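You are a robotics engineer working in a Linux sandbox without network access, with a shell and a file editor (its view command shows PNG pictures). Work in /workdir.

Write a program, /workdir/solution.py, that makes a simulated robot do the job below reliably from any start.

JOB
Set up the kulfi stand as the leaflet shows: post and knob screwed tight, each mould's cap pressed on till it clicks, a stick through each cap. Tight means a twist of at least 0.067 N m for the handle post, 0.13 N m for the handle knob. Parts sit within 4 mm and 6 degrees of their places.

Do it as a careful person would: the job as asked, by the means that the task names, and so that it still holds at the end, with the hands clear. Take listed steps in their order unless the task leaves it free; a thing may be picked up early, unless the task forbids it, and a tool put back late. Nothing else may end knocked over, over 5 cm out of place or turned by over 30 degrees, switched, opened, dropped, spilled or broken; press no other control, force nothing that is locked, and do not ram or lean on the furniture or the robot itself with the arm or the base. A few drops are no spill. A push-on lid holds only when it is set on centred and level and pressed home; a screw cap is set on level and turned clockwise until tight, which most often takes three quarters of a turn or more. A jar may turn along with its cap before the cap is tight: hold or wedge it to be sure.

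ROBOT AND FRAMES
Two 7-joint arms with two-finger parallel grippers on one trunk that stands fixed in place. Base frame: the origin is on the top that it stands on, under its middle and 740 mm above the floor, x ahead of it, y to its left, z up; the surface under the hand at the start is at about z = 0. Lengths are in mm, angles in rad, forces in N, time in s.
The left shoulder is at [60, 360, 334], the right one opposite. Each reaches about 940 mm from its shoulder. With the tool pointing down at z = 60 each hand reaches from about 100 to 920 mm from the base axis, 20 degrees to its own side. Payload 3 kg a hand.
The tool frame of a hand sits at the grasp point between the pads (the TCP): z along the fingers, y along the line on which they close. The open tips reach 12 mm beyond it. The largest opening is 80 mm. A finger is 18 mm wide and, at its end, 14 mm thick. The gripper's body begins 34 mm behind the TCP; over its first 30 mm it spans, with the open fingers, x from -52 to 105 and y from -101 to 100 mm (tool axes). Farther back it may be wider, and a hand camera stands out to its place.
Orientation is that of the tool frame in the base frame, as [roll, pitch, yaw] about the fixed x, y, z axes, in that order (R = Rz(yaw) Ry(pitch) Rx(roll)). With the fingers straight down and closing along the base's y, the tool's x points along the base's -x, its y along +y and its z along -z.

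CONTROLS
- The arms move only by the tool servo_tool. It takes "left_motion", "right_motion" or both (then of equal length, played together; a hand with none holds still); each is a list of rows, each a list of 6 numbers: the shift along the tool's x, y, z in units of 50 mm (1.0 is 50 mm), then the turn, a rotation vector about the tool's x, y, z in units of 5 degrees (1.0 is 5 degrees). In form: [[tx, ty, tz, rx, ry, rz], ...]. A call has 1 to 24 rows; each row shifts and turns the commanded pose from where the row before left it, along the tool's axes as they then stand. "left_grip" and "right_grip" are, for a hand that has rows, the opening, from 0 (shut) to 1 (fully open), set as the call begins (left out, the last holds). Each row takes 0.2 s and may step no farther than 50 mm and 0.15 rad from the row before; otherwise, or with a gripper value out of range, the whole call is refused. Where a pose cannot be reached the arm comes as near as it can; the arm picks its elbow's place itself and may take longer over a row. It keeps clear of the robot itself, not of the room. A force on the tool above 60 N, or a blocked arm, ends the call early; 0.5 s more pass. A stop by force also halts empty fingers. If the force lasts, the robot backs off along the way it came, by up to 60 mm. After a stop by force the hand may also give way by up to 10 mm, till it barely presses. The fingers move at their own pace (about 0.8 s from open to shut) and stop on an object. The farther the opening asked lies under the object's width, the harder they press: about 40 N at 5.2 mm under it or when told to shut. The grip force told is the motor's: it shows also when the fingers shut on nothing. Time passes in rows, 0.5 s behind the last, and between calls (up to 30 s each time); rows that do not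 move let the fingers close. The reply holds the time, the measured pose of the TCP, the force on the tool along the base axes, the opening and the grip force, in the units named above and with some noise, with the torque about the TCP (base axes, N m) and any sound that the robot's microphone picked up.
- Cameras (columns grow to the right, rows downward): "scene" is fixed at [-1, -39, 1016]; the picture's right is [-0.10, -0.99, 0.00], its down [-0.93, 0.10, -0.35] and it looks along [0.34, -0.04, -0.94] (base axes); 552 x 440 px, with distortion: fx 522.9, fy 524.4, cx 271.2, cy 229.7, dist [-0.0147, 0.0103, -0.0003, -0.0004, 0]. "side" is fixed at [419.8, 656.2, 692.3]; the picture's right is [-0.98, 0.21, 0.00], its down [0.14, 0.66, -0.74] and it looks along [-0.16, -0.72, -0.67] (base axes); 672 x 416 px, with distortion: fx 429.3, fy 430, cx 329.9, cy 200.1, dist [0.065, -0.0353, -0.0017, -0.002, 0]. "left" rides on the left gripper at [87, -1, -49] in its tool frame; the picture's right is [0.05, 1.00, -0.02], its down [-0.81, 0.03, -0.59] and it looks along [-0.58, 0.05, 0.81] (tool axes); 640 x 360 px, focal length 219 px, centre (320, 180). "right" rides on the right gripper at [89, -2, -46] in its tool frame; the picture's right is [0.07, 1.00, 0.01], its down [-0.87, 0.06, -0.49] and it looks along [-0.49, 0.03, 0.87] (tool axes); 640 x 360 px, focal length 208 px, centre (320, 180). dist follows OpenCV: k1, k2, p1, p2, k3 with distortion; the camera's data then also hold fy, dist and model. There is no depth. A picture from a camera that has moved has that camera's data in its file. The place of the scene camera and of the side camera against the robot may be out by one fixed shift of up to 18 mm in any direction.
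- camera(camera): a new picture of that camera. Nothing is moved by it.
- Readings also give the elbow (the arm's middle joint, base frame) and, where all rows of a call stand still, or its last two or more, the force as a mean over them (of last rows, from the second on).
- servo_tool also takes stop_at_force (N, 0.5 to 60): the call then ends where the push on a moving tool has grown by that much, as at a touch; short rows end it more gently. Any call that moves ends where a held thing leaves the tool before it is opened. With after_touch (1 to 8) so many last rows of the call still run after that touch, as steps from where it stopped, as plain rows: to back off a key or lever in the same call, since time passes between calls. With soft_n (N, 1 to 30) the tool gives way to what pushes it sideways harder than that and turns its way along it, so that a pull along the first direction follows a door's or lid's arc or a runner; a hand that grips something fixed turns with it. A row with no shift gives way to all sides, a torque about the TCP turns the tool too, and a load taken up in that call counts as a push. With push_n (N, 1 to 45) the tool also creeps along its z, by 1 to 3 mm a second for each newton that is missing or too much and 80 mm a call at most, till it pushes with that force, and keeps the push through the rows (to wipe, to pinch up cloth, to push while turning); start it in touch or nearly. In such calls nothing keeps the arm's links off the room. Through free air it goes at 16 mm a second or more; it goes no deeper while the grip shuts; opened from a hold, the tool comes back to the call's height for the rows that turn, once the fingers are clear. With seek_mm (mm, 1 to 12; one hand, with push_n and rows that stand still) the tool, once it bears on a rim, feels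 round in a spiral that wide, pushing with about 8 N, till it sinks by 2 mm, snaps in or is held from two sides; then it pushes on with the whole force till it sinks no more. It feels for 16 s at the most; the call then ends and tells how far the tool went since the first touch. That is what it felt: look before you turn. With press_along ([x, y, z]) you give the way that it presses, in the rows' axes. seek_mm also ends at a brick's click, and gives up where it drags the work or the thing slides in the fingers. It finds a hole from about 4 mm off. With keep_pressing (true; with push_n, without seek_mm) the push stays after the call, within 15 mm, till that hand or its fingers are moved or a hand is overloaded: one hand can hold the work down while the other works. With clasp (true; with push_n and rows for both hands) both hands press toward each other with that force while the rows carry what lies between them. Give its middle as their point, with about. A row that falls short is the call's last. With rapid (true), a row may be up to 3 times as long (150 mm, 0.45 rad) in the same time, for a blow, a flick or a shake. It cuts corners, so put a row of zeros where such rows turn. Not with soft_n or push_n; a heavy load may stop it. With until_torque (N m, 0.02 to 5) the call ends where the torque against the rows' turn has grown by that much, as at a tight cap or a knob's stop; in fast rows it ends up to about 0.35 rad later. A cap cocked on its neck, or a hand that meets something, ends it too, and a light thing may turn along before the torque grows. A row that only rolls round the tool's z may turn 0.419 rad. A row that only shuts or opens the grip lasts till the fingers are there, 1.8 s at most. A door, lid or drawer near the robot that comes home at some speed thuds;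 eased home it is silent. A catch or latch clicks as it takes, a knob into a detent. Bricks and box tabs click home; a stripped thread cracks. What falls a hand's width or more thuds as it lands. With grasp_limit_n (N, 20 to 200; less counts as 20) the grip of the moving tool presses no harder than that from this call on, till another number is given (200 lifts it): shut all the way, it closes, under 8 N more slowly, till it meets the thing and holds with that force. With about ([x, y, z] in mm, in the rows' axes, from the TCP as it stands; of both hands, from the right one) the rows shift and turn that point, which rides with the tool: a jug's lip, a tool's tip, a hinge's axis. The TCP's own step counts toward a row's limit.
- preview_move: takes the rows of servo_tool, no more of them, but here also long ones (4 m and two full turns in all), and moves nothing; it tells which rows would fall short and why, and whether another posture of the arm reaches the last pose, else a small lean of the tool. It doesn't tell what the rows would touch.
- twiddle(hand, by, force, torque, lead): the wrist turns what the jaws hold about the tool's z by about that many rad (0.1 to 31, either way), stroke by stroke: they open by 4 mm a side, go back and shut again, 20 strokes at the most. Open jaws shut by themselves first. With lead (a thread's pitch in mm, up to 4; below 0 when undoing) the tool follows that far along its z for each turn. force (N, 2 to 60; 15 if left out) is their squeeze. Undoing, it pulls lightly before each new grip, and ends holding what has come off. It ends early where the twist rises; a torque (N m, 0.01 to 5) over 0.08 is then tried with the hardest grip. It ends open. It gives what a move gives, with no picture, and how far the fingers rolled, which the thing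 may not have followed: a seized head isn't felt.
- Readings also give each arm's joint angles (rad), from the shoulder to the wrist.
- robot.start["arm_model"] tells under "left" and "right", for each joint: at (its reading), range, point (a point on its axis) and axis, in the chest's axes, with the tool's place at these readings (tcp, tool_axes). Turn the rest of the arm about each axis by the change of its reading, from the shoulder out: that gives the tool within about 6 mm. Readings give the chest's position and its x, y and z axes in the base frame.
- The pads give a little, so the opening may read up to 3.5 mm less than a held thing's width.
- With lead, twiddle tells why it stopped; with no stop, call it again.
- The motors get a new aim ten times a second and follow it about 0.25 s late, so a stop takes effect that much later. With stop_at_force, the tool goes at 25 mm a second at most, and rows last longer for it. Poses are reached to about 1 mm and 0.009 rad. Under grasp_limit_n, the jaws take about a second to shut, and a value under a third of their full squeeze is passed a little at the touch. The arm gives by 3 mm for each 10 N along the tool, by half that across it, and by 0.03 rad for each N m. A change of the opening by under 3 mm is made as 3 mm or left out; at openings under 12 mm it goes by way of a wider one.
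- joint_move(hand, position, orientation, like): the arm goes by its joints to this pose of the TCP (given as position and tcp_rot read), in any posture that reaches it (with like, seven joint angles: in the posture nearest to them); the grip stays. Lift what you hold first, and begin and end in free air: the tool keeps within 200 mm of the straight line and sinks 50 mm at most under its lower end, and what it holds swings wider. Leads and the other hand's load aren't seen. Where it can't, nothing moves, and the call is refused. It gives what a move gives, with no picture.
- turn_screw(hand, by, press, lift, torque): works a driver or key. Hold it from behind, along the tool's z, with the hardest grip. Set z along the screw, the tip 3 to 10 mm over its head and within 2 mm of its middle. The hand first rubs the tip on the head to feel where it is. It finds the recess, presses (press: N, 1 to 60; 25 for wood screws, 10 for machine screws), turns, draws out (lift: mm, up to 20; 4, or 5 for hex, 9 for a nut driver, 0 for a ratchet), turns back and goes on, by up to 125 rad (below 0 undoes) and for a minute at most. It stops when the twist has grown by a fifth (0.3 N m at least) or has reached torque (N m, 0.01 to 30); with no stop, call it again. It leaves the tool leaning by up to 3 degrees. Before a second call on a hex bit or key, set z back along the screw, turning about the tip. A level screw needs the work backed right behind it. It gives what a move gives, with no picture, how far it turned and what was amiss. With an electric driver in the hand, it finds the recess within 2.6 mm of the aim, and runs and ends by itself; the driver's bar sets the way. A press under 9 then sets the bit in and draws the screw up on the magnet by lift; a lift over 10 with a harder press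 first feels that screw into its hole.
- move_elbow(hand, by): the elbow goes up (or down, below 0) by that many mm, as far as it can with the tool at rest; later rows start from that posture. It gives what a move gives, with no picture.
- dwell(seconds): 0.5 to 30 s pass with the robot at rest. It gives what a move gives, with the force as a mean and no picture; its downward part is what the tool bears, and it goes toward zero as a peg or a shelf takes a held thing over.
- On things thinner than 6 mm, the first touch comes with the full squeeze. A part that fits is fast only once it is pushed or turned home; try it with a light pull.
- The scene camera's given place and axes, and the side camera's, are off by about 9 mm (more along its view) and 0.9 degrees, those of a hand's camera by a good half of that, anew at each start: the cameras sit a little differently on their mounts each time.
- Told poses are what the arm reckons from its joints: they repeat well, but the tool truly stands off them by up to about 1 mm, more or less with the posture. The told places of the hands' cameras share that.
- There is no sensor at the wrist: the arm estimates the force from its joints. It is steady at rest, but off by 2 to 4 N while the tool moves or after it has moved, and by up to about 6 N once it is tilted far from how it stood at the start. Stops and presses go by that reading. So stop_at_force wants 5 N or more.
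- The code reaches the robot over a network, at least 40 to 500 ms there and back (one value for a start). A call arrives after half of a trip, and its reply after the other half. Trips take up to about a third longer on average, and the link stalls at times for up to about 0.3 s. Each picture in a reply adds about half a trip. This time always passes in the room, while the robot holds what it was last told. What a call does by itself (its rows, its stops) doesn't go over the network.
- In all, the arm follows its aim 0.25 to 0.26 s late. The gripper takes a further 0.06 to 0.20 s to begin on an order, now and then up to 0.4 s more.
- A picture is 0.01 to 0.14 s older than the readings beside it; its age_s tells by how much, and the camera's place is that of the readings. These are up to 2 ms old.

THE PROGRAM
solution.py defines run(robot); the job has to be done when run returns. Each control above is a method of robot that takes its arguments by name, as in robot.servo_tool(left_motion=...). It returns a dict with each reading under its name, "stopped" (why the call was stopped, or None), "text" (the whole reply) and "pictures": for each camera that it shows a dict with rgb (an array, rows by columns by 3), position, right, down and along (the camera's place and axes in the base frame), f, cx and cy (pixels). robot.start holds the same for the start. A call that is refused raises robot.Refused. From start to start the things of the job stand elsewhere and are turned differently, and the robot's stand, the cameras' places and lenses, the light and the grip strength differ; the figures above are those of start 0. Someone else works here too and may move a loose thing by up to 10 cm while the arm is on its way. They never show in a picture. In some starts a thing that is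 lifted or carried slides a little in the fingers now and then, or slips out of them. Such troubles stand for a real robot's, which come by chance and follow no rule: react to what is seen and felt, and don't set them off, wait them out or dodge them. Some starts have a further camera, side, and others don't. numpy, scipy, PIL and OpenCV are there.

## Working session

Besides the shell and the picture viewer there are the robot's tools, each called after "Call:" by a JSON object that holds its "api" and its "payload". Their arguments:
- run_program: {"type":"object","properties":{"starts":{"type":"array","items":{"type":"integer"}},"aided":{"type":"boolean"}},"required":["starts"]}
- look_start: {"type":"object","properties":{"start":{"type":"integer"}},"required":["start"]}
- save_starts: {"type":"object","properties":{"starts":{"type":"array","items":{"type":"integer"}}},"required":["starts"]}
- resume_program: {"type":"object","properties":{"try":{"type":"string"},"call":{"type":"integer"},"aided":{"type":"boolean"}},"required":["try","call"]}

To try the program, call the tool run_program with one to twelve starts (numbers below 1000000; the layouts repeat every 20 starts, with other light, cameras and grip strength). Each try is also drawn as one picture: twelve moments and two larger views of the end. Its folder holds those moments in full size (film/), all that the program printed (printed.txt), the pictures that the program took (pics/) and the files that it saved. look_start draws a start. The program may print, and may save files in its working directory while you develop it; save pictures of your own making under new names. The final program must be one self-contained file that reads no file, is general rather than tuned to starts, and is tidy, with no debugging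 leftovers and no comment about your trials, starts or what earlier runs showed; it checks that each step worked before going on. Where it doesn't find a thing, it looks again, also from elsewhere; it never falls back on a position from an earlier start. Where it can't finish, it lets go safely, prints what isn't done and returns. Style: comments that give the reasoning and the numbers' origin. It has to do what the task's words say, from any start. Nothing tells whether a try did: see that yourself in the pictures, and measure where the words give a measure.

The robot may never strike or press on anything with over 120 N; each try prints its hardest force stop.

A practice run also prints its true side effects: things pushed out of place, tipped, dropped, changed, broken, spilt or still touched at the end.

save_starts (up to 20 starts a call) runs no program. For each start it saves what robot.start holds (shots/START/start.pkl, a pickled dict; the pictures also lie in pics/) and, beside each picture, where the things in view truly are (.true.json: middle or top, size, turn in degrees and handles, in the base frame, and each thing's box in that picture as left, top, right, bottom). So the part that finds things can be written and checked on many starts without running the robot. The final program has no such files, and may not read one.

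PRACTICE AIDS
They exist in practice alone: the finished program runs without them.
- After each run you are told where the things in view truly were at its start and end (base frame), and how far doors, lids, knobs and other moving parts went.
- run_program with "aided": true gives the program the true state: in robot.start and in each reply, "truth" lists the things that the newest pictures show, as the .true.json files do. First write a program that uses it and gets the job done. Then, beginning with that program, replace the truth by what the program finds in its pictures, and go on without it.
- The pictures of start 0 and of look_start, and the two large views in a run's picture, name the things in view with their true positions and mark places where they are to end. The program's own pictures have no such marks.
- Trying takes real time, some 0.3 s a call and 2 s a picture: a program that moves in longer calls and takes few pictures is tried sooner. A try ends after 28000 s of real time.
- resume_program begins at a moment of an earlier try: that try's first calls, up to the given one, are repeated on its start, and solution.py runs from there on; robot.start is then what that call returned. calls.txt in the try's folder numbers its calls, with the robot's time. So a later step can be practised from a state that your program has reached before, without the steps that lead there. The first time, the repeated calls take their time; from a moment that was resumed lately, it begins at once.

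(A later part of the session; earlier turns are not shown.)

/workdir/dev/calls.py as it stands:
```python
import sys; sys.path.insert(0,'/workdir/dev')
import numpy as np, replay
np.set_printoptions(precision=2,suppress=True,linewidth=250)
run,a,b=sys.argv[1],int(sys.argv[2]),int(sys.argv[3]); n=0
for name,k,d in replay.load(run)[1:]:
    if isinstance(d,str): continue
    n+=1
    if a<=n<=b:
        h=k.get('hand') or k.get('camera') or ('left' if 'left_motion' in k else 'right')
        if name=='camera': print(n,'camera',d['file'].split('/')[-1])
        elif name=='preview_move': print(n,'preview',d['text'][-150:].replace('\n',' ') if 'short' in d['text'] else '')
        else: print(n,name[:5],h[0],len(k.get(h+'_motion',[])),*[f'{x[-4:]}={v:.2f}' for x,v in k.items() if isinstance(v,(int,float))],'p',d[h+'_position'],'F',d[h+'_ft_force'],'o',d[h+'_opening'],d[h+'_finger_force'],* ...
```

Call:
{"api": "run_program", "payload": {"starts": [75,86,71,63,61,60,62,65,68,69,70,72], "aided": true}}

```text
start 75: the program ran to its end; ended at 2465 s after 1494 calls; force stops 0; side effects: none; picture: runs/036_start75/film.png
truly, at the start (base frame, mm): kulfi stand middle [275.0, -72.0, 23.0], turned -59.0 degrees; kulfi mould middle [168.0, 262.0, 40.0], turned -54.0 degrees; kulfi stick middle [479.0, -145.0, 62.0], turned 121.0 degrees; kulfi mould middle [170.0, 168.0, 40.0], turned 41.0 degrees; kulfi stick middle [499.0, -179.0, 62.0], turned 121.0 degrees; kulfi mould middle [250.0, 91.0, 40.0], turned -147.0 degrees; kulfi stick middle [519.0, -212.0, 62.0], turned 121.0 degrees; kulfi mould middle [382.0, 60.0, 32.0], turned -3.0 degrees; kulfi stick middle [539.0, -246.0, 62.0], turned 121.0 degrees; kulfi mould middle [257.0, 223.0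, 40.0], turned 45.0 degrees; kulfi stick middle [565.0, -290.0, 62.0], turned -149.0 degrees; kulfi mould middle [304.0, 149.0, 40.0], turned 158.0 degrees; kulfi stick middle [579.0, -313.0, 62.0], turned 121.0 degrees; handle post middle [119.0, 84.0, 40.0], turned -138.0 degrees; handle knob middle [-26.0, 73.0, 3.0], turned 36.0 degrees; kulfi mould cap middle [227.0, -364.0, -1.0], turned 145.0 degrees
truly, at the end (base frame, mm): kulfi stand middle [277.0, -74.0, 23.0], turned -95.0 degrees; kulfi mould middle [333.0, -49.0, 40.0], turned -22.0 degrees; kulfi stick middle [333.0, -49.0, 66.0], turned 145.0 degrees; kulfi mould middle [223.0, -99.0, 40.0], turned 0.0 degrees; kulfi stick middle [223.0, -100.0, 66.0], turned -142.0 degrees; kulfi mould middle [326.0, -109.0, 40.0], turned -55.0 degrees; kulfi stick middle [228.0, -39.0, 66.0], turned -163.0 degrees; kulfi mould middle [228.0, -39.0, 40.0], turned 36.0 degrees; kulfi stick middle [283.0, -13.0, 66.0], turned 162.0 degrees; kulfi mould middle [271.0, -134.0, 40.0], turned 12.0 degrees; kulfi stick middle [271.0, -134.0, 66.0], turned -118.0 degrees; kulfi mould middle [283.0, -13.0, 40.0], turned -146.0 degrees; kulfi stick middle [326.0, -109.0, 66.0], turned 154.0 degrees; handle post middle [277.0, -74.0, 87.0], turned -138.0 degrees; handle knob middle [277.0, -74.0, 131.0], turned -8.0 degrees; kulfi mould cap middle [326.0, -109.0, 81.0], turned 126.0 degrees
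Setback: the right arm can't roll its forearm there
Setback: the left hand can't get at a knob that way
Setback: the right arm can't roll its forearm there
Setback: the right arm can't roll its forearm there
Setback: the right arm can't roll its forearm there
Setback: the grip missed a knob
Setback: no free seat was within reach

start 86: the program ran to its end; ended at 1579 s after 1032 calls; force stops 0; side effects: none; picture: runs/036_start86/film.png
truly, at the start (base frame, mm): kulfi stand middle [285.0, 164.0, 22.0], turned -81.0 degrees; kulfi mould middle [244.0, 452.0, 38.0], turned 150.0 degrees; kulfi stick middle [434.0, 3.0, 59.0], turned 100.0 degrees; kulfi mould middle [409.0, 333.0, 38.0], turned -82.0 degrees; kulfi stick middle [441.0, -34.0, 59.0], turned 100.0 degrees; kulfi mould middle [407.0, 224.0, 30.0], turned 106.0 degrees; kulfi stick middle [447.0, -71.0, 59.0], turned 100.0 degrees; kulfi mould middle [341.0, 521.0, 38.0], turned -139.0 degrees; kulfi stick middle [454.0, -108.0, 59.0], turned 100.0 degrees; kulfi mould middle [319.0, 412.0, 38.0], turned -114.0 degrees; kulfi stick middle [460.0, -145.0, 59.0], turned 100.0 degrees; kulfi mould middle [351.0, 322.0, 38.0], turned 152.0 degrees; kulfi stick middle [467.0, -182.0, 59.0], turned 100.0 degrees; handle post middle [188.0, 349.0, 38.0], turned 111.0 degrees; handle knob middle [92.0, 466.0, 2.0], turned -72.0 degrees; kulfi mould cap middle [123.0, -88.0, -1.0], turned -139.0 degrees
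truly, at the end (base frame, mm): kulfi stand middle [285.0, 166.0, 22.0], turned -104.0 degrees; kulfi mould middle [229.0, 151.0, 38.0], turned 10.0 degrees; kulfi stick middle [434.0, 3.0, 59.0], turned 100.0 degrees; kulfi mould middle [271.0, 110.0, 38.0], turned -134.0 degrees; kulfi stick middle [441.0, -34.0, 59.0], turned 100.0 degrees; kulfi mould middle [299.0, 223.0, 38.0], turned 151.0 degrees; kulfi stick middle [447.0, -71.0, 59.0], turned 100.0 degrees; kulfi mould middle [341.0, 182.0, 38.0], turned 160.0 degrees; kulfi stick middle [454.0, -108.0, 59.0], turned 100.0 degrees; kulfi mould middle [319.0, 413.0, 38.0], turned -110.0 degrees; kulfi stick middle [460.0, -145.0, 59.0], turned 100.0 degrees; kulfi mould middle [326.0, 126.0, 38.0], turned 46.0 degrees; kulfi stick middle [467.0, -182.0, 59.0], turned 100.0 degrees; handle post middle [285.0, 166.0, 83.0], turned -101.0 degrees; handle knob middle [285.0, 166.0, 125.0], turned 169.0 degrees; kulfi mould cap middle [123.0, -88.0, -1.0], turned -139.0 degrees
Setback: the left hand can't get at a post that way
Setback: the right hand can't get at a post that way
Setback: the left arm can't roll its forearm there
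Setback: the right arm can't roll its forearm there
Setback: the right arm can't roll its forearm there
Setback: the left arm can't roll its forearm there
Setback: the right arm can't roll its forearm there
Setback: the right hand can't get at a post that way
Setback: the left arm can't roll its forearm there
Setback: no hand can turn the knob
Setback: no hand can turn the knob
Setback: no hand can turn the knob
Setback: no hand can turn the knob
Setback: no hand can turn the knob
Setback: no hand can turn the knob
Setback: no hand can turn the knob
Setback: no hand can turn the knob
Setback: no hand can turn the knob
Setback: no hand can turn the knob
Not done: mould 6, cap 1, cap 2, cap 3, cap 4, cap 5, cap 6, stick 1, stick 2, stick 3, stick 4, stick 5, stick 6

start 71: the program ran to its end; ended at 1931 s after 1273 calls; force stops 0; side effects: none; picture: runs/036_start71/film.png
truly, at the start (base frame, mm): kulfi stand middle [297.0, 95.0, 29.0], turned -96.0 degrees; kulfi mould middle [364.0, 396.0, 46.0], turned -114.0 degrees; kulfi stick middle [445.0, -99.0, 68.0], turned 84.0 degrees; kulfi mould middle [332.0, 350.0, 46.0], turned 45.0 degrees; kulfi stick middle [440.0, -139.0, 68.0], turned 84.0 degrees; kulfi mould middle [420.0, 290.0, 46.0], turned 101.0 degrees; kulfi stick middle [436.0, -178.0, 68.0], turned 84.0 degrees; kulfi mould middle [427.0, 474.0, 46.0], turned -68.0 degrees; kulfi stick middle [432.0, -218.0, 68.0], turned 84.0 degrees; kulfi mould middle [445.0, 158.0, 38.0], turned -122.0 degrees; kulfi stick middle [428.0, -258.0, 68.0], turned 84.0 degrees; kulfi mould middle [452.0, 48.0, 38.0], turned 119.0 degrees; kulfi stick middle [424.0, -297.0, 68.0], turned 84.0 degrees; handle post middle [240.0, 310.0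, 46.0], turned 119.0 degrees; handle knob middle [246.0, 348.0, 16.0], turned -125.0 degrees; kulfi mould cap middle [252.0, -94.0, 12.0], turned -134.0 degrees
truly, at the end (base frame, mm): kulfi stand middle [296.0, 93.0, 29.0], turned -110.0 degrees; kulfi mould middle [236.0, 82.0, 46.0], turned 123.0 degrees; kulfi stick middle [445.0, -99.0, 68.0], turned 84.0 degrees; kulfi mould middle [318.0, 151.0, 46.0], turned 38.0 degrees; kulfi stick middle [441.0, -138.0, 68.0], turned 84.0 degrees; kulfi mould middle [274.0, 35.0, 46.0], turned 56.0 degrees; kulfi stick middle [436.0, -178.0, 68.0], turned 84.0 degrees; kulfi mould middle [357.0, 103.0, 46.0], turned -126.0 degrees; kulfi stick middle [432.0, -218.0, 68.0], turned 84.0 degrees; kulfi mould middle [335.0, 45.0, 46.0], turned 142.0 degrees; kulfi stick middle [428.0, -258.0, 68.0], turned 84.0 degrees; kulfi mould middle [257.0, 140.0, 46.0], turned -155.0 degrees; kulfi stick middle [424.0, -297.0, 68.0], turned 84.0 degrees; handle post middle [296.0, 93.0, 94.0], turned -17.0 degrees; handle knob middle [296.0, 93.0, 139.0], turned -137.0 degrees; kulfi mould cap middle [274.0, 35.0, 88.0], turned 135.0 degrees
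Setback: the right hand can't get at a knob that way
Setback: the right hand can't look there
Setback: the right hand can't look there
Setback: a cap is no longer where it was
Setback: a cap is no longer where it was
Setback: the left arm can't roll its forearm there
Setback: the right hand can't look there
Setback: the right hand can't look there
Setback: the right hand can't look there
Setback: the left arm can't roll its forearm there
Setback: the right hand can't look there
Setback: the right hand can't look there
Setback: the right hand can't look there
Setback: the left arm can't roll its forearm there
Setback: the right hand can't look there
Not done: cap 6, stick 1, stick 2, stick 3, stick 4, stick 5, stick 6

start 63: the program ran to its end; ended at 2091 s after 1244 calls; force stops 0; side effects: none; picture: runs/036_start63/film.png
truly, at the start (base frame, mm): kulfi stand middle [285.0, -160.0, 30.0], turned -96.0 degrees; kulfi mould middle [337.0, 195.0, 48.0], turned 80.0 degrees; kulfi stick middle [445.0, -333.0, 72.0], turned 84.0 degrees; kulfi mould middle [386.0, 109.0, 48.0], turned -118.0 degrees; kulfi stick middle [440.0, -376.0, 72.0], turned 84.0 degrees; kulfi mould middle [366.0, -22.0, 48.0], turned -111.0 degrees; kulfi stick middle [436.0, -418.0, 72.0], turned 84.0 degrees; kulfi mould middle [407.0, 182.0, 48.0], turned 136.0 degrees; kulfi stick middle [432.0, -460.0, 72.0], turned 84.0 degrees; kulfi mould middle [470.0, 65.0, 48.0], turned 132.0 degrees; kulfi stick middle [428.0, -503.0, 72.0], turned 84.0 degrees; kulfi mould middle [451.0, -133.0, 39.0], turned -150.0 degrees; kulfi stick middle [423.0, -545.0, 72.0], turned 84.0 degrees; handle post middle [247.0, 43.0, 49.0], turned 14.0 degrees; handle knob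 middle [287.0, 156.0, 16.0], turned 76.0 degrees; kulfi mould cap middle [234.0, -362.0, 12.0], turned -10.0 degrees
truly, at the end (base frame, mm): kulfi stand middle [282.0, -161.0, 30.0], turned 42.0 degrees; kulfi mould middle [345.0, -180.0, 48.0], turned 140.0 degrees; kulfi stick middle [330.0, -118.0, 76.0], turned 117.0 degrees; kulfi mould middle [233.0, -205.0, 48.0], turned 78.0 degrees; kulfi stick middle [269.0, -97.0, 76.0], turned 134.0 degrees; kulfi mould middle [220.0, -141.0, 48.0], turned 69.0 degrees; kulfi stick middle [220.0, -142.0, 76.0], turned -172.0 degrees; kulfi mould middle [297.0, -225.0, 48.0], turned 133.0 degrees; kulfi stick middle [233.0, -206.0, 76.0], turned 155.0 degrees; kulfi mould middle [269.0, -97.0, 48.0], turned -130.0 degrees; kulfi stick middle [296.0, -225.0, 76.0], turned 83.0 degrees; kulfi mould middle [330.0, -117.0, 48.0], turned 6.0 degrees; kulfi stick middle [344.0, -180.0, 76.0], turned 137.0 degrees; handle post middle [282.0, -161.0, 100.0], turned 17.0 degrees; handle knob middle [282.0, -161.0, 147.0], turned 155.0 degrees; kulfi mould cap middle [269.0, -97.0, 93.0], turned 168.0 degrees
Setback: no free seat was within reach
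Setback: the stand is not to be seen

start 61: the program ran to its end; ended at 2060 s after 1383 calls; force stops 0; side effects: none; picture: runs/036_start61/film.png
truly, at the start (base frame, mm): kulfi stand middle [318.0, -63.0, 26.0], turned -90.0 degrees; kulfi mould middle [359.0, 256.0, 45.0], turned 59.0 degrees; kulfi stick middle [465.0, -222.0, 69.0], turned 90.0 degrees; kulfi mould middle [352.0, 164.0, 45.0], turned 120.0 degrees; kulfi stick middle [465.0, -265.0, 69.0], turned 90.0 degrees; kulfi mould middle [343.0, 105.0, 45.0], turned -156.0 degrees; kulfi stick middle [465.0, -307.0, 69.0], turned 90.0 degrees; kulfi mould middle [501.0, 67.0, 45.0], turned 107.0 degrees; kulfi stick middle [465.0, -350.0, 69.0], turned 90.0 degrees; kulfi mould middle [446.0, 244.0, 45.0], turned -3.0 degrees; kulfi stick middle [442.0, -399.0, 69.0], turned -12.0 degrees; kulfi mould middle [484.0, -73.0, 36.0], turned -171.0 degrees; kulfi stick middle [444.0, -424.0, 69.0], turned -27.0 degrees; handle post middle [246.0, 183.0, 45.0], turned -136.0 degrees; handle knob middle [122.0, 139.0, 4.0], turned 153.0 degrees; kulfi mould cap middle [280.0, -216.0, 9.0], turned 61.0 degrees
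truly, at the end (base frame, mm): kulfi stand middle [321.0, -60.0, 26.0], turned 165.0 degrees; kulfi mould middle [257.0, -44.0, 45.0], turned -55.0 degrees; kulfi stick middle [385.0, -78.0, 73.0], turned 116.0 degrees; kulfi mould middle [304.0, 3.0, 45.0], turned -52.0 degrees; kulfi stick middle [338.0, -123.0, 73.0], turned 88.0 degrees; kulfi mould middle [367.0, -13.0, 45.0], turned -124.0 degrees; kulfi stick middle [304.0, 3.0, 73.0], turned 134.0 degrees; kulfi mould middle [385.0, -77.0, 45.0], turned 87.0 degrees; kulfi stick middle [257.0, -45.0, 73.0], turned -178.0 degrees; kulfi mould middle [274.0, -107.0, 45.0], turned -58.0 degrees; kulfi stick middle [274.0, -107.0, 73.0], turned -130.0 degrees; kulfi mould middle [338.0, -123.0, 45.0], turned -106.0 degrees; handle post middle [321.0, -60.0, 97.0], turned 62.0 degrees; handle knob middle [321.0, -60.0, 144.0], turned -79.0 degrees; kulfi mould cap middle [257.0, -44.0, 90.0], turned -144.0 degrees; kulfi mould cap middle [274.0, -107.0, 90.0], turned -121.0 degrees
Setback: a knob is no longer where it was
Setback: stopped in row 3 (left hand): the held thing left the tool; the commanded pose is now the measured one

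start 60: the program ran to its end; ended at 1677 s after 1209 calls; force stops 0; side effects: none; picture: runs/036_start60/film.png
truly, at the start (base frame, mm): kulfi stand middle [300.0, -29.0, 31.0], turned -86.0 degrees; kulfi mould middle [320.0, 325.0, 47.0], turned 138.0 degrees; kulfi stick middle [452.0, -174.0, 68.0], turned 102.0 degrees; kulfi mould middle [460.0, 16.0, 40.0], turned -74.0 degrees; kulfi stick middle [460.0, -211.0, 68.0], turned 102.0 degrees; kulfi mould middle [458.0, 138.0, 47.0], turned -24.0 degrees; kulfi stick middle [467.0, -247.0, 68.0], turned 102.0 degrees; kulfi mould middle [458.0, 328.0, 47.0], turned -30.0 degrees; kulfi stick middle [475.0, -284.0, 68.0], turned 102.0 degrees; kulfi mould middle [384.0, 246.0, 47.0], turned -11.0 degrees; kulfi stick middle [482.0, -320.0, 68.0], turned 102.0 degrees; kulfi mould middle [384.0, 182.0, 47.0], turned 55.0 degrees; kulfi stick middle [490.0, -357.0, 68.0], turned 102.0 degrees; handle post middle [253.0, 177.0, 48.0], turned -124.0 degrees; handle knob middle [99.0, 233.0, 12.0], turned 136.0 degrees; kulfi mould cap middle [168.0, -275.0, 8.0], turned 97.0 degrees
truly, at the end (base frame, mm): kulfi stand middle [298.0, -27.0, 31.0], turned -109.0 degrees; kulfi mould middle [242.0, -38.0, 47.0], turned 28.0 degrees; kulfi stick middle [354.0, -17.0, 72.0], turned 125.0 degrees; kulfi mould middle [354.0, -16.0, 47.0], turned -75.0 degrees; kulfi stick middle [335.0, -71.0, 72.0], turned 69.0 degrees; kulfi mould middle [280.0, -82.0, 47.0], turned -60.0 degrees; kulfi stick middle [242.0, -38.0, 72.0], turned -113.0 degrees; kulfi mould middle [260.0, 16.0, 47.0], turned -169.0 degrees; kulfi stick middle [280.0, -82.0, 72.0], turned 112.0 degrees; kulfi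 mould middle [317.0, 27.0, 47.0], turned 62.0 degrees; kulfi stick middle [260.0, 16.0, 72.0], turned 120.0 degrees; kulfi mould middle [335.0, -71.0, 47.0], turned -38.0 degrees; kulfi stick middle [317.0, 27.0, 72.0], turned 161.0 degrees; handle post middle [298.0, -27.0, 93.0], turned -10.0 degrees; handle knob middle [298.0, -27.0, 134.0], turned -176.0 degrees; kulfi mould cap middle [335.0, -71.0, 87.0], turned 69.0 degrees

start 62: the program ran to its end; ended at 4599 s after 3394 calls; force stops 0; side effects: kulfi mould1 was dropped, not set down; picture: runs/036_start62/film.png
truly, at the start (base frame, mm): kulfi stand middle [286.0, 14.0, 33.0], turned -86.0 degrees; kulfi mould middle [285.0, 402.0, 51.0], turned 137.0 degrees; kulfi stick middle [444.0, -141.0, 74.0], turned 94.0 degrees; kulfi mould middle [334.0, 303.0, 51.0], turned 119.0 degrees; kulfi stick middle [447.0, -182.0, 74.0], turned 94.0 degrees; kulfi mould middle [294.0, 215.0, 51.0], turned 150.0 degrees; kulfi stick middle [450.0, -224.0, 74.0], turned 94.0 degrees; kulfi mould middle [437.0, 239.0, 51.0], turned -162.0 degrees; kulfi stick middle [453.0, -266.0, 74.0], turned 94.0 degrees; kulfi mould middle [399.0, 314.0, 51.0], turned 174.0 degrees; kulfi stick middle [455.0, -307.0, 74.0], turned 94.0 degrees; kulfi mould middle [356.0, 219.0, 51.0], turned -32.0 degrees; kulfi stick middle [458.0, -349.0, 74.0], turned 94.0 degrees; handle post middle [198.0, 257.0, 51.0], turned -137.0 degrees; handle knob middle [167.0, 233.0, 19.0], turned 135.0 degrees; kulfi mould cap middle [274.0, -169.0, 16.0], turned -49.0 degrees
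truly, at the end (base frame, mm): kulfi stand middle [285.0, 17.0, 33.0], turned -87.0 degrees; kulfi mould middle [227.0, 47.0, 51.0], turned -26.0 degrees; kulfi stick middle [444.0, -141.0, 74.0], turned 94.0 degrees; kulfi mould middle [335.0, 272.0, 24.0], turned 161.0 degrees; kulfi stick middle [447.0, -182.0, 74.0], turned 94.0 degrees; kulfi mould middle [283.0, 82.0, 51.0], turned -150.0 degrees; kulfi stick middle [450.0, -224.0, 74.0], turned 94.0 degrees; kulfi mould middle [339.0, 51.0, 51.0], turned -169.0 degrees; kulfi stick middle [453.0, -266.0, 74.0], turned 94.0 degrees; kulfi mould middle [231.0, -19.0, 51.0], turned 94.0 degrees; kulfi stick middle [455.0, -307.0, 74.0], turned 94.0 degrees; kulfi mould middle [396.0, 177.0, 23.0], turned -115.0 degrees; kulfi stick middle [458.0, -349.0, 74.0], turned 94.0 degrees; handle post middle [285.0, 17.0, 101.0], turned -9.0 degrees; handle knob middle [285.0, 17.0, 148.0], turned -28.0 degrees; kulfi mould cap middle [274.0, -169.0, 16.0], turned -49.0 degrees
Setback: stopped in row 5 (left hand): the held thing left the tool; the commanded pose is now the measured one
Setback: no mould was found that a hand can get at
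Setback: no mould was found that a hand can get at
Setback: no mould was found that a hand can get at
Setback: no mould was found that a hand can get at
Setback: no mould was found that a hand can get at
Setback: no mould was found that a hand can get at
Setback: no mould was found that a hand can get at
Setback: no mould was found that a hand can get at
Setback: no mould was found that a hand can get at
Setback: no mould was found that a hand can get at
Not done: mould 5, mould 6, cap 1, cap 2, cap 3, cap 4, cap 5, cap 6, stick 1, stick 2, stick 3, stick 4, stick 5, stick 6

start 65: the program ran to its end; ended at 2309 s after 1337 calls; force stops 0; side effects: kulfi stick2 was dropped, not set down; picture: runs/036_start65/film.png
truly, at the start (base frame, mm): kulfi stand middle [312.0, -74.0, 31.0], turned -90.0 degrees; kulfi mould middle [348.0, 298.0, 49.0], turned 63.0 degrees; kulfi stick middle [465.0, -245.0, 72.0], turned 89.0 degrees; kulfi mould middle [374.0, 185.0, 49.0], turned 86.0 degrees; kulfi stick middle [464.0, -287.0, 72.0], turned 89.0 degrees; kulfi mould middle [322.0, 106.0, 49.0], turned 131.0 degrees; kulfi stick middle [463.0, -328.0, 72.0], turned 89.0 degrees; kulfi mould middle [463.0, 269.0, 49.0], turned 83.0 degrees; kulfi stick middle [463.0, -369.0, 72.0], turned 89.0 degrees; kulfi mould middle [470.0, 13.0, 41.0], turned -137.0 degrees; kulfi stick middle [462.0, -411.0, 72.0], turned 89.0 degrees; kulfi mould middle [389.0, 128.0, 49.0], turned -55.0 degrees; kulfi stick middle [461.0, -452.0, 72.0], turned 89.0 degrees; handle post middle [227.0, 147.0, 49.0], turned -140.0 degrees; handle knob middle [239.0, 248.0, 18.0], turned 130.0 degrees; kulfi mould cap middle [236.0, -313.0, 14.0], turned -137.0 degrees
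truly, at the end (base frame, mm): kulfi stand middle [312.0, -73.0, 31.0], turned -100.0 degrees; kulfi mould middle [253.0, -94.0, 49.0], turned 0.0 degrees; kulfi stick middle [465.0, -245.0, 72.0], turned 89.0 degrees; kulfi mould middle [324.0, -11.0, 49.0], turned 140.0 degrees; kulfi stick middle [299.0, -136.0, 76.0], turned 58.0 degrees; kulfi mould middle [263.0, -31.0, 50.0], turned -75.0 degrees; kulfi stick middle [379.0, -340.0, 8.0], turned 94.0 degrees; kulfi mould middle [300.0, -136.0, 49.0], turned 39.0 degrees; kulfi stick middle [260.0, -29.0, 77.0], turned 160.0 degrees; kulfi mould middle [360.0, -113.0, 49.0], turned -71.0 degrees; kulfi stick middle [253.0, -95.0, 76.0], turned -152.0 degrees; kulfi mould middle [372.0, -52.0, 49.0], turned -54.0 degrees; kulfi stick middle [462.0, -452.0, 72.0], turned 89.0 degrees; handle post middle [312.0, -73.0, 99.0], turned 31.0 degrees; handle knob middle [312.0, -73.0, 145.0], turned -160.0 degrees; kulfi mould cap middle [360.0, -113.0, 93.0], turned -95.0 degrees
Setback: stopped in row 3 (left hand): the held thing left the tool; the commanded pose is now the measured one
Setback: a cap is no longer where it was
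Setback: a cap is no longer where it was
Setback: a stick did not go in
Setback: a stick did not go in
Setback: a stick did not go in
Setback: a stick did not go in
Setback: a stick did not go in
Setback: a stick did not go in
Setback: a stick did not go in
Setback: the hand met nothing where the stand should be
Setback: the hand met nothing where the stand should be
Setback: the hand met nothing where the stand should be
Not done: stick 4, stick 5, stick 6

start 68: the program ran to its end; ended at 1903 s after 1321 calls; force stops 0; side effects: none; picture: runs/036_start68/film.png
truly, at the start (base frame, mm): kulfi stand middle [247.0, -119.0, 27.0], turned -76.0 degrees; kulfi mould middle [186.0, 243.0, 45.0], turned -134.0 degrees; kulfi stick middle [425.0, -242.0, 67.0], turned 104.0 degrees; kulfi mould middle [255.0, 85.0, 45.0], turned -103.0 degrees; kulfi stick middle [435.0, -281.0, 67.0], turned 104.0 degrees; kulfi mould middle [369.0, -40.0, 36.0], turned -22.0 degrees; kulfi stick middle [445.0, -321.0, 67.0], turned 104.0 degrees; kulfi mould middle [322.0, 291.0, 45.0], turned 112.0 degrees; kulfi stick middle [455.0, -360.0, 67.0], turned 104.0 degrees; kulfi mould middle [273.0, 31.0, 45.0], turned 20.0 degrees; kulfi stick middle [465.0, -400.0, 67.0], turned 104.0 degrees; kulfi mould middle [394.0, -113.0, 36.0], turned -71.0 degrees; kulfi stick middle [475.0, -439.0, 67.0], turned 104.0 degrees; handle post middle [129.0, 87.0, 45.0], turned -99.0 degrees; handle knob middle [34.0, 106.0, 6.0], turned -27.0 degrees; kulfi mould cap middle [223.0, -370.0, 10.0], turned 139.0 degrees
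truly, at the end (base frame, mm): kulfi stand middle [244.0, -120.0, 27.0], turned -156.0 degrees; kulfi mould middle [250.0, -58.0, 45.0], turned -66.0 degrees; kulfi stick middle [186.0, -145.0, 72.0], turned -151.0 degrees; kulfi mould middle [186.0, -145.0, 45.0], turned -42.0 degrees; kulfi stick middle [295.0, -157.0, 72.0], turned 137.0 degrees; kulfi mould middle [192.0, -84.0, 45.0], turned -126.0 degrees; kulfi stick middle [250.0, -59.0, 72.0], turned 150.0 degrees; kulfi mould middle [301.0, -95.0, 45.0], turned 94.0 degrees; kulfi stick middle [236.0, -183.0, 72.0], turned 90.0 degrees; kulfi mould middle [295.0, -157.0, 45.0], turned 11.0 degrees; kulfi stick middle [192.0, -84.0, 72.0], turned 172.0 degrees; kulfi mould middle [237.0, -183.0, 45.0], turned -129.0 degrees; kulfi stick middle [301.0, -95.0, 72.0], turned 159.0 degrees; handle post middle [244.0, -120.0, 94.0], turned -36.0 degrees; handle knob middle [244.0, -120.0, 140.0], turned 8.0 degrees; kulfi mould cap middle [237.0, -183.0, 88.0], turned 118.0 degrees
Setback: the stand is not to be seen
Setback: the stand is not to be seen

start 69: the program ran to its end; ended at 2367 s after 1490 calls; force stops 0; side effects: none; picture: runs/036_start69/film.png
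truly, at the start (base frame, mm): kulfi stand middle [266.0, 68.0, 31.0], turned -98.0 degrees; kulfi mould middle [330.0, 419.0, 47.0], turned 74.0 degrees; kulfi stick middle [401.0, -98.0, 69.0], turned 88.0 degrees; kulfi mould middle [325.0, 331.0, 47.0], turned 59.0 degrees; kulfi stick middle [400.0, -137.0, 69.0], turned 88.0 degrees; kulfi mould middle [321.0, 243.0, 47.0], turned -104.0 degrees; kulfi stick middle [398.0, -176.0, 69.0], turned 88.0 degrees; kulfi mould middle [413.0, 200.0, 47.0], turned -75.0 degrees; kulfi stick middle [397.0, -215.0, 69.0], turned 88.0 degrees; kulfi mould middle [395.0, 425.0, 47.0], turned 47.0 degrees; kulfi stick middle [396.0, -255.0, 69.0], turned 88.0 degrees; kulfi mould middle [413.0, 49.0, 39.0], turned -80.0 degrees; kulfi stick middle [395.0, -294.0, 69.0], turned 88.0 degrees; handle post middle [234.0, 313.0, 48.0], turned -104.0 degrees; handle knob middle [285.0, 292.0, 18.0], turned 116.0 degrees; kulfi mould cap middle [80.0, -96.0, 6.0], turned 16.0 degrees
truly, at the end (base frame, mm): kulfi stand middle [262.0, 70.0, 31.0], turned -121.0 degrees; kulfi mould middle [295.0, 122.0, 47.0], turned 68.0 degrees; kulfi stick middle [295.0, 121.0, 73.0], turned 109.0 degrees; kulfi mould middle [202.0, 70.0, 47.0], turned -66.0 degrees; kulfi stick middle [323.0, 69.0, 73.0], turned 109.0 degrees; kulfi mould middle [231.0, 19.0, 47.0], turned -126.0 degrees; kulfi stick middle [202.0, 71.0, 73.0], turned 148.0 degrees; kulfi mould middle [233.0, 122.0, 47.0], turned -5.0 degrees; kulfi stick middle [292.0, 16.0, 73.0], turned 66.0 degrees; kulfi mould middle [323.0, 69.0, 47.0], turned -31.0 degrees; kulfi stick middle [233.0, 121.0, 73.0], turned 145.0 degrees; kulfi mould middle [292.0, 17.0, 47.0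], turned -136.0 degrees; kulfi stick middle [232.0, 19.0, 73.0], turned -111.0 degrees; handle post middle [262.0, 70.0, 95.0], turned 48.0 degrees; handle knob middle [262.0, 70.0, 139.0], turned 167.0 degrees; kulfi mould cap middle [323.0, 69.0, 89.0], turned 75.0 degrees

start 70: the program ran to its end; ended at 2799 s after 2372 calls; force stops 0; side effects: none; picture: runs/036_start70/film.png
truly, at the start (base frame, mm): kulfi stand middle [321.0, 37.0, 29.0], turned -92.0 degrees; kulfi mould middle [394.0, 358.0, 46.0], turned 178.0 degrees; kulfi stick middle [449.0, -145.0, 70.0], turned 89.0 degrees; kulfi mould middle [380.0, 279.0, 46.0], turned 171.0 degrees; kulfi stick middle [448.0, -187.0, 70.0], turned 89.0 degrees; kulfi mould middle [474.0, 49.0, 38.0], turned -69.0 degrees; kulfi stick middle [448.0, -228.0, 70.0], turned 89.0 degrees; kulfi mould middle [468.0, 392.0, 46.0], turned 141.0 degrees; kulfi stick middle [447.0, -270.0, 70.0], turned 89.0 degrees; kulfi mould middle [473.0, 164.0, 46.0], turned 162.0 degrees; kulfi stick middle [446.0, -312.0, 70.0], turned 89.0 degrees; kulfi mould middle [378.0, 172.0, 46.0], turned -97.0 degrees; kulfi stick middle [445.0, -354.0, 70.0], turned 89.0 degrees; handle post middle [259.0, 258.0, 47.0], turned -120.0 degrees; handle knob middle [220.0, 331.0, 15.0], turned 96.0 degrees; kulfi mould cap middle [161.0, -190.0, 8.0], turned 32.0 degrees
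truly, at the end (base frame, mm): kulfi stand middle [323.0, 37.0, 29.0], turned -113.0 degrees; kulfi mould middle [347.0, 98.0, 46.0], turned -173.0 degrees; kulfi stick middle [283.0, 88.0, 74.0], turned 123.0 degrees; kulfi mould middle [257.0, 29.0, 46.0], turned 66.0 degrees; kulfi stick middle [298.0, -23.0, 74.0], turned -80.0 degrees; kulfi mould middle [283.0, 89.0, 46.0], turned 165.0 degrees; kulfi stick middle [387.0, 40.0, 75.0], turned 71.0 degrees; kulfi mould middle [387.0, 43.0, 47.0], turned 37.0 degrees; kulfi stick middle [257.0, 28.0, 74.0], turned -162.0 degrees; kulfi mould middle [361.0, -15.0, 46.0], turned 61.0 degrees; kulfi stick middle [398.0, 74.0, 51.0], turned -85.0 degrees; kulfi mould middle [298.0, -23.0, 46.0], turned -122.0 degrees; kulfi stick middle [360.0, -16.0, 74.0], turned 104.0 degrees; handle post middle [323.0, 37.0, 97.0], turned -100.0 degrees; handle knob middle [323.0, 37.0, 144.0], turned 128.0 degrees; kulfi mould cap middle [257.0, 29.0, 91.0], turned 162.0 degrees
Setback: a stick did not go in
Setback: a stick did not go in
Setback: a stick did not go in
Setback: a stick did not go in
Setback: a stick did not go in
Setback: a stick is not in its place
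Setback: no stick was found that a hand can get at
Setback: no stick was found that a hand can get at
Setback: no stick was found that a hand can get at
Setback: no stick was found that a hand can get at
Not done: stick 6

start 72: the program ran to its end; ended at 1846 s after 1186 calls; force stops 0; side effects: none; picture: runs/036_start72/film.png
truly, at the start (base frame, mm): kulfi stand middle [338.0, -106.0, 31.0], turned -79.0 degrees; kulfi mould middle [296.0, 253.0, 49.0], turned -43.0 degrees; kulfi stick middle [512.0, -236.0, 73.0], turned 101.0 degrees; kulfi mould middle [482.0, -33.0, 40.0], turned -97.0 degrees; kulfi stick middle [519.0, -277.0, 73.0], turned 101.0 degrees; kulfi mould middle [360.0, 43.0, 49.0], turned 22.0 degrees; kulfi stick middle [527.0, -319.0, 73.0], turned 101.0 degrees; kulfi mould middle [357.0, 230.0, 49.0], turned -157.0 degrees; kulfi stick middle [535.0, -361.0, 73.0], turned 101.0 degrees; kulfi mould middle [478.0, 125.0, 49.0], turned 49.0 degrees; kulfi stick middle [531.0, -395.0, 73.0], turned 44.0 degrees; kulfi mould middle [380.0, 126.0, 49.0], turned 175.0 degrees; kulfi stick middle [543.0, -473.0, 73.0], turned -42.0 degrees; handle post middle [229.0, 94.0, 49.0], turned -124.0 degrees; handle knob middle [136.0, 123.0, 8.0], turned 123.0 degrees; kulfi mould cap middle [334.0, -351.0, 13.0], turned -129.0 degrees
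truly, at the end (base frame, mm): kulfi stand middle [337.0, -108.0, 31.0], turned -120.0 degrees; kulfi mould middle [305.0, -51.0, 49.0], turned 101.0 degrees; kulfi stick middle [370.0, -52.0, 77.0], turned 125.0 degrees; kulfi mould middle [370.0, -166.0, 49.0], turned 174.0 degrees; kulfi stick middle [271.0, -109.0, 77.0], turned -159.0 degrees; kulfi mould middle [304.0, -165.0, 49.0], turned 3.0 degrees; kulfi stick middle [369.0, -166.0, 77.0], turned 118.0 degrees; kulfi mould middle [271.0, -108.0, 49.0], turned 108.0 degrees; kulfi stick middle [402.0, -108.0, 77.0], turned 141.0 degrees; kulfi mould middle [402.0, -108.0, 49.0], turned 26.0 degrees; kulfi stick middle [304.0, -164.0, 77.0], turned 61.0 degrees; kulfi mould middle [371.0, -51.0, 49.0], turned -150.0 degrees; kulfi stick middle [304.0, -51.0, 77.0], turned 23.0 degrees; handle post middle [337.0, -108.0, 100.0], turned 41.0 degrees; handle knob middle [337.0, -108.0, 148.0], turned 9.0 degrees; kulfi mould cap middle [402.0, -108.0, 94.0], turned -70.0 degrees
```

```bash
cd /workdir; f() { sed 's/  */ /g; s/\[ /[/g; s/ \]/]/g' | cut -c1-${1:-170}; }; grep -E "confirm|lower|TROUBLE|heard" runs/036_start70/log.txt | f | sed -n 4,64p; echo; grep -E "confirm|TROUBLE|heard" runs/036_start65/log.txt | f | head -34
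```

```text
[319 502s] < confirm knob left 0 = 0.00 off [0. 0. 0.] err[-0.9 -0. 0.4] True
[355 546s] < lower left [258.5 29.44 86.43 -2.08 0.45] 16 = 0.77
[364 556s] < confirm mould left 3 = 0.99 off [-0.02 0.02 0.07] err[-0.1 0.2 1.2] True
[399 599s] < lower left [348.93 95.54 87.08 0.17 0.45] 16 = 0.52
[408 607s] < confirm mould left 1 = 0.92 off [0.42 0.66 -0.59] err[-0.2 0.3 0.5] True
[443 647s] < lower left [297.58 -22.18 86.99 -1.01 0.46] 16 = 0.71
[453 656s] < confirm mould left 4 = 0.97 off [-0.26 0.04 -0.81] err[-0.4 0.5 0.3] True
[486 698s] < lower left [386.62 43.72 86.86 -0.77 0.46] 16 = 0.94
[495 706s] < confirm mould left 0 = 0.99 off [0.3 -0.01 -0.62] err[-0. 0.4 0.5] True
[524 743s] < lower left [360.78 -14.51 86.43 -2.2 0.6] 16 = 0.47
[533 752s] < confirm mould left 5 = 0.96 off [0.4 -0.32 -0.62] err[-0. 0.7 0.5] True
[569 792s] < lower left [281.56 86.71 87.22 -2.71 0.83] 16 = 0.58
[579 804s] < confirm mould left 2 = 0.99 off [-0.16 0.52 -0.98] err[-0.1 -0.3 0.1] True
[742 995s] < lower right [258.94 29.49 98.9 2.28 0.72] 14 = 0.60
[746 1002s] heard: snap
[756 1012s] < confirm cap right 3 = 0.89 off [-1.6 0.04 -2.3] err[0.2 0.1 -1.5] True
[788 1051s] < lower right [297.37 -21.94 97.74 -1. 0.22] 14 = 0.36
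[793 1058s] heard: snap
[803 1072s] < confirm cap right 4 = 0.87 off [-0.51 -0.18 -0.72] True
[839 1117s] < lower right [385.87 43.93 99. 1.15 0.29] 14 = 2.80
[844 1124s] heard: snap
[854 1134s] < confirm cap right 0 = 0.91 off [-0.27 0.29 -2.] True
[882 1166s] < lower right [283.85 87.75 100.56 1.24 0.71] 14 = -2.06
[886 1172s] heard: snap
[897 1182s] < confirm cap right 2 = 0.91 off [0.34 -0.77 -0.59] True
[933 1226s] < lower right [360.74 -15.3 99.1 0.2 0.34] 14 = -0.70
[937 1233s] heard: snap
[948 1244s] < confirm cap right 5 = 0.88 off [-0.69 -1.07 -0.6] True
[976 1275s] < lower right [347.28 97.06 100.04 2.32 0.49] 14 = -0.84
[980 1281s] heard: snap
[990 1292s] < confirm cap right 1 = 0.83 off [-0.16 -0.98 -1.03] True
[1021 1334s] < lower right [297.06 -21.46 131.55 4.1 0.31] 16 = -1.15
[1033 1350s] < confirm stick right 4 = 0.56 off [0.97 -2.52 -1.2] err[-0.4 -1.6 -0.7] True
[1066 1392s] < lower right [257.63 27.93 131.89 1.89 0.3] 16 = -1.39
[1075 1400s] < confirm stick right 3 = 0.91 off [-0.44 -0.71 -2.72] err[0.1 -0.3 -2.3] True
[1108 1444s] < lower right [359.77 -15.92 132.28 0.33 0.29] 16 = -1.98
[1119 1455s] < confirm stick right 5 = 0.69 off [-0.82 0.03 -1.75] err[0.2 0.3 -1.3] True
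[1153 1495s] < lower right [283.51 85.89 131.73 1.11 0.31] 16 = -1.33
[1162 1503s] < confirm stick right 2 = 0.61 off [-0.29 3.56 -1.37] err[-0.8 2.7 -0.9] True
[1194 1542s] < lower right [385.12 43.51 131.58 0.89 0.29] 16 = -1.68
[1203 1550s] < confirm stick right 0 = 0.86 off [-0.08 -1.06 -2.44] err[-0.2 -0.4 -2.] True
[1237 1590s] < lower right [347.9 95.77 131.79 1.01 0.3] 16 = 19.41
[1237 1590s] !! TROUBLE a stick did not go in in add/place
[1254 1608s] < lower right [348.5 96.41 132. 0.48 0.31] 16 = 19.10
[1254 1608s] !! TROUBLE a stick did not go in in add/place
[1277 1634s] < lower right [346.97 99.09 132.01 1.53 0.32] 16 = 8.69
[1277 1634s] !! TROUBLE a stick did not go in in add/place
[1294 1650s] < lower right [354.6 94.48 132.05 -0.04 0.33] 16 = 79.25
[1294 1650s] !! TROUBLE a stick did not go in in add/place
[1314 1671s] < lower right [340.82 107.28 131.8 2.06 0.36] 16 = 76.50
[1314 1671s] !! TROUBLE a stick did not go in in add/place
[1333 1696s] < lower right [336.05 102.39 131.19 2.58 0.35] 16 = -10.79
[1351 1713s] < confirm stick right 1 = -0.09 off [-0.17 -0.31 -0.] False
[1351 1713s] !! TROUBLE a stick is not in its place in add
[1603 1978s] !! TROUBLE no stick was found that a hand can get at in choose_part
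[1856 2246s] !! TROUBLE no stick was found that a hand can get at in choose_part
[2111 2519s] !! TROUBLE no stick was found that a hand can get at in choose_part
[2368 2792s] !! TROUBLE no stick was found that a hand can get at in choose_part

[191 370s] < confirm post left 0 = 0.00 off [0. 0. 0.] err[0.2 1.1 -0.2] True
[335 661s] < confirm knob left 0 = 0.00 off [0. 0. 0.] err[0.2 0.9 0.8] True
[379 738s] < confirm mould left 2 = 0.98 off [-0.12 0.8 0.1] err[-0.5 0.1 0.4] True
[421 807s] < confirm mould left 1 = 0.87 off [0.65 0.1 -0.37] err[-0.2 0.6 -0.1] True
[442 844s] !! TROUBLE stopped in row 3 (left hand): the held thing left the tool; the commanded pose is now the measured one in take/move/_checked_play/play
[499 935s] < confirm mould left 3 = 0.99 off [-0.2 -0.23 -0.48] err[-0.4 0.7 -0.2] True
[540 998s] < confirm mould left 0 = 0.99 off [0.64 0.07 -0.9] err[-0.3 0.4 -0.6] True
[582 1066s] < confirm mould left 4 = 0.97 off [-0.13 -0.41 -0.69] err[-0.2 0.5 -0.4] True
[621 1128s] < confirm mould left 5 = 0.98 off [0.26 0.07 -0.62] err[-0.3 0.3 -0.4] True
[674 1215s] !! TROUBLE a cap is no longer where it was in take
[687 1238s] !! TROUBLE a cap is no longer where it was in nearest
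[724 1298s] heard: snap
[735 1315s] < confirm cap right 4 = 0.88 off [-1.07 -0.45 -1.9] True
[771 1376s] heard: snap
[781 1392s] < confirm cap right 3 = 0.85 off [0.36 -0.93 -2.31] True
[827 1470s] heard: snap
[837 1483s] < confirm cap right 2 = 0.79 off [-1.21 -0.83 -1.22] True
[875 1547s] heard: snap
[886 1562s] < confirm cap right 5 = 0.93 off [-0.47 -0.58 -2.06] err[0.8 -0.6 -1.4] True
[926 1630s] heard: snap
[936 1643s] < confirm cap right 0 = 0.89 off [-0.33 -0.1 -1.76] True
[974 1710s] heard: snap
[984 1724s] < confirm cap right 1 = 0.79 off [-0.21 -0.08 -0.77] True
[1026 1794s] < confirm stick right 4 = 0.28 off [0.67 -0.08 -0.24] err[1.9 -0.7 0.2] True
[1069 1871s] < confirm stick right 3 = 0.82 off [-0.23 -0.29 -2.87] err[0.8 0.1 -2.5] True
[1115 1949s] < confirm stick right 2 = 0.82 off [-0.65 0.15 -2.89] err[0.1 0.1 -2.5] True
[1149 2007s] !! TROUBLE a stick did not go in in add/place
[1167 2034s] !! TROUBLE a stick did not go in in add/place
[1184 2062s] !! TROUBLE a stick did not go in in add/place
[1209 2104s] !! TROUBLE a stick did not go in in add/place
[1230 2138s] !! TROUBLE a stick did not go in in add/place
[1248 2164s] !! TROUBLE a stick did not go in in add/place
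[1271 2196s] !! TROUBLE a stick did not go in in add/place
[1290 2227s] !! TROUBLE the hand met nothing where the stand should be in lower
```

```bash
cd /workdir; f() { sed 's/  */ /g; s/\[ /[/g; s/ \]/]/g' | cut -c1-${1:-170}; }; awk -F'[[ ]' '$2>=1203 && $2<=1300' runs/036_start70/log.txt | grep -E "take|track|bring|lower" | f; echo;  awk -F'[[ ]' '$2>=1115 && $2<=1230' runs/036_start65/log.txt | grep -E "take|track|bring|lower"| f; python3 dev/calls.py 036_start70 1226 1238 | cut -c1-150; python3 dev/calls.py 036_start65 1138 1150 | cut -c1-150
```

```text
[1203 1550s] < track_stand (V,V) = 0.47 [322.48 36.52 -5.97 7.04] err[-0.5 -0.5 -0.1]
[1224 1573s] < take stick = open 4.7 w 6.2 held [-36.91 0. 119.27 0. 0. 0.]
[1230 1580s] < track_stand (V) = 0.34 [322.5 36.85 -5.97 7.02] err[-0.5 -0.1 -0.1]
[1232 1582s] < track_stand (V) = 0.12 [322.5 36.74 -5.97 7.02] err[-0.5 -0.3 -0.1]
[1235 1585s] < bring right False = (1,[347.9 95.77 131.79 1.01 0.3]) held [-36.64 -0.15 119.47 -0.02 -0.03 -0.01]
[1237 1590s] < lower right [347.9 95.77 131.79 1.01 0.3] 16 = 19.41
[1245 1598s] < track_stand (V,V) = 0.51 [322.11 36.83 -5.97 7.12] err[-0.9 -0.2 -0.1]
[1252 1602s] < bring right True = (1,[348.5 96.41 132. 0.48 0.31]) held [-36.34 -0.38 119.8 0.06 -0.33 0.02]
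[1254 1608s] < lower right [348.5 96.41 132. 0.48 0.31] 16 = 19.10
[1262 1616s] < track_stand (V,V) = 0.33 [322.37 36.78 -5.97 7.07] err[-0.6 -0.2 -0.1]
[1271 1623s] < bring right True = (1,[346.97 99.09 132.01 1.53 0.32]) held [-35.87 -0.7 120. 0.18 -1.09 0.06]
[1277 1634s] < lower right [346.97 99.09 132.01 1.53 0.32] 16 = 8.69
[1285 1641s] < track_stand (V,V) = 0.45 [322.31 36.41 -5.97 7.13] err[-0.7 -0.6 -0.1]
[1292 1647s] < bring right True = (1,[354.6 94.48 132.05 -0.04 0.33]) held [-34.18 0.12 120.69 0.21 -1.8 0.07]
[1294 1650s] < lower right [354.6 94.48 132.05 -0.04 0.33] 16 = 79.25

[1115 1949s] < track_stand (V,V) = 0.63 [312.98 -72.66 -3.39 19.22] err[1. 0.3 0.2]
[1136 1985s] < take stick = open 4.6 w 6.2 held [-37.57 0. 118.2 0. 0. 0.]
[1142 1993s] < track_stand (V) = 0.39 [313.04 -72.35 -3.39 19.3] err[1. 0.6 0.2]
[1144 1996s] < track_stand (V) = 0.19 [313.06 -72.45 -3.39 19.22] err[1.1 0.5 0.2]
[1147 2001s] < bring right False = (5,[362.37 -113.57 133.88 0.55 0.32]) held [-37.36 0.1 118.85 0.02 -0.82 0.01]
[1149 2007s] < lower right [362.37 -113.57 133.88 0.55 0.32] 16 = 15.82
[1158 2019s] < track_stand (V,V) = 0.28 [313. -72.24 -3.39 19.27] err[1. 0.8 0.2]
[1165 2028s] < bring right True = (5,[362.77 -114.41 134.12 0.03 0.32]) held [-36.95 0.39 119.24 0.09 -0.69 0.03]
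[1167 2034s] < lower right [362.77 -114.41 134.12 0.03 0.32] 16 = 15.28
[1175 2046s] < track_stand (V,V) = 0.14 [313.02 -72.37 -3.39 19.29] err[1. 0.6 0.2]
[1182 2056s] < bring right True = (5,[361.45 -114.88 134.07 -0.49 0.31]) held [-37.12 0.38 119.11 -0.01 -0.29 -0.]
[1184 2062s] < lower right [361.45 -114.88 134.07 -0.49 0.31] 16 = 15.13
[1192 2074s] < track_stand (V,V) = 0.31 [313.28 -72.47 -3.39 19.32] err[1.3 0.5 0.2]
[1201 2088s] < bring right True = (5,[362.04 -114.83 134.27 -1.02 0.31]) held [-37.43 -0.38 119.22 -0.18 -0.48 -0.06]
[1209 2104s] < lower right [362.04 -114.83 134.27 -1.02 0.31] 16 = 6.73
[1218 2119s] < track_stand (V,V) = 0.63 [312.85 -72.09 -3.39 19.38] err[0.8 0.9 0.2]
[1227 2130s] < bring right True = (1,[328.89 -5.72 134.41 0.92 0.34]) held [-36.03 0.74 119.93 0.23 -1.91 0.08]
[1230 2138s] < lower right [328.89 -5.72 134.41 0.92 0.34] 16 = 18.59
1226 preview 
1227 preview 
1228 servo r 17 p [347.4, 95.3, 288.4] F [-0.4, 0.9, -0.3] o 4.6 55.6  
1229 joint r 0 p [347.4, 95.3, 288.8] F [-0.9, -0.1, -0.5] o 4.6 55.9  
1230 camera 1291_right.png
1231 servo r 3 p [347.2, 95.1, 239.4] F [-0.3, 1.0, -0.3] o 4.6 56.1  
1232 camera 1293_right.png
1233 servo r 2 p [348.4, 95.7, 234.6] F [-0.4, -0.5, 0.4] o 4.6 56.3  
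1234 servo r 2 p [348.1, 95.8, 234.5] F [-0.6, -0.9, -0.1] o 4.6 55.9  
1235 servo r 2 p [347.9, 96.1, 233.3] F [-0.2, -1.5, 0.3] o 4.6 56.3  
1236 servo r 24 orce=7.00 p [347.8, 95.8, 151.2] F [-0.9, 0.1, 1.4] o 4.6 56.2 STOP 
1237 servo r 15 orce=7.00 p [347.9, 95.5, 151.2] F [-0.8, 0.1, 0.9] o 4.7 56.0 STOP 
1238 servo r 3 p [347.8, 95.6, 151.2] F [-0.7, 0.1, 0.5] o 4.7 56.1  
1138 preview 
1139 preview 
1140 servo r 10 p [359.5, -114.8, 287.9] F [0.4, -0.2, 0.0] o 4.6 54.0  
1141 joint r 0 p [359.6, -115.1, 288.0] F [0.2, -0.4, -0.8] o 4.6 54.3  
1142 camera 1211_right.png
1143 servo r 3 p [359.4, -114.8, 240.4] F [-1.0, -0.3, 0.2] o 4.6 53.8  
1144 camera 1213_right.png
1145 servo r 2 p [363.2, -113.5, 235.6] F [0.0, -0.3, 1.3] o 4.6 53.9  
1146 servo r 2 p [362.2, -113.1, 235.5] F [0.7, -1.1, 1.2] o 4.6 53.9  
1147 servo r 2 p [362.0, -113.2, 235.5] F [0.2, -0.7, 0.5] o 4.6 53.8  
1148 servo r 24 orce=7.00 p [362.9, -113.6, 149.7] F [0.5, -1.5, 1.1] o 4.6 54.6 STOP 
1149 servo r 14 orce=7.00 p [363.1, -114.0, 149.7] F [0.2, -1.5, 0.9] o 4.6 54.2 STOP 
1150 servo r 3 p [362.2, -113.8, 149.4] F [0.6, -1.1, -0.4] o 4.6 54.2  
```

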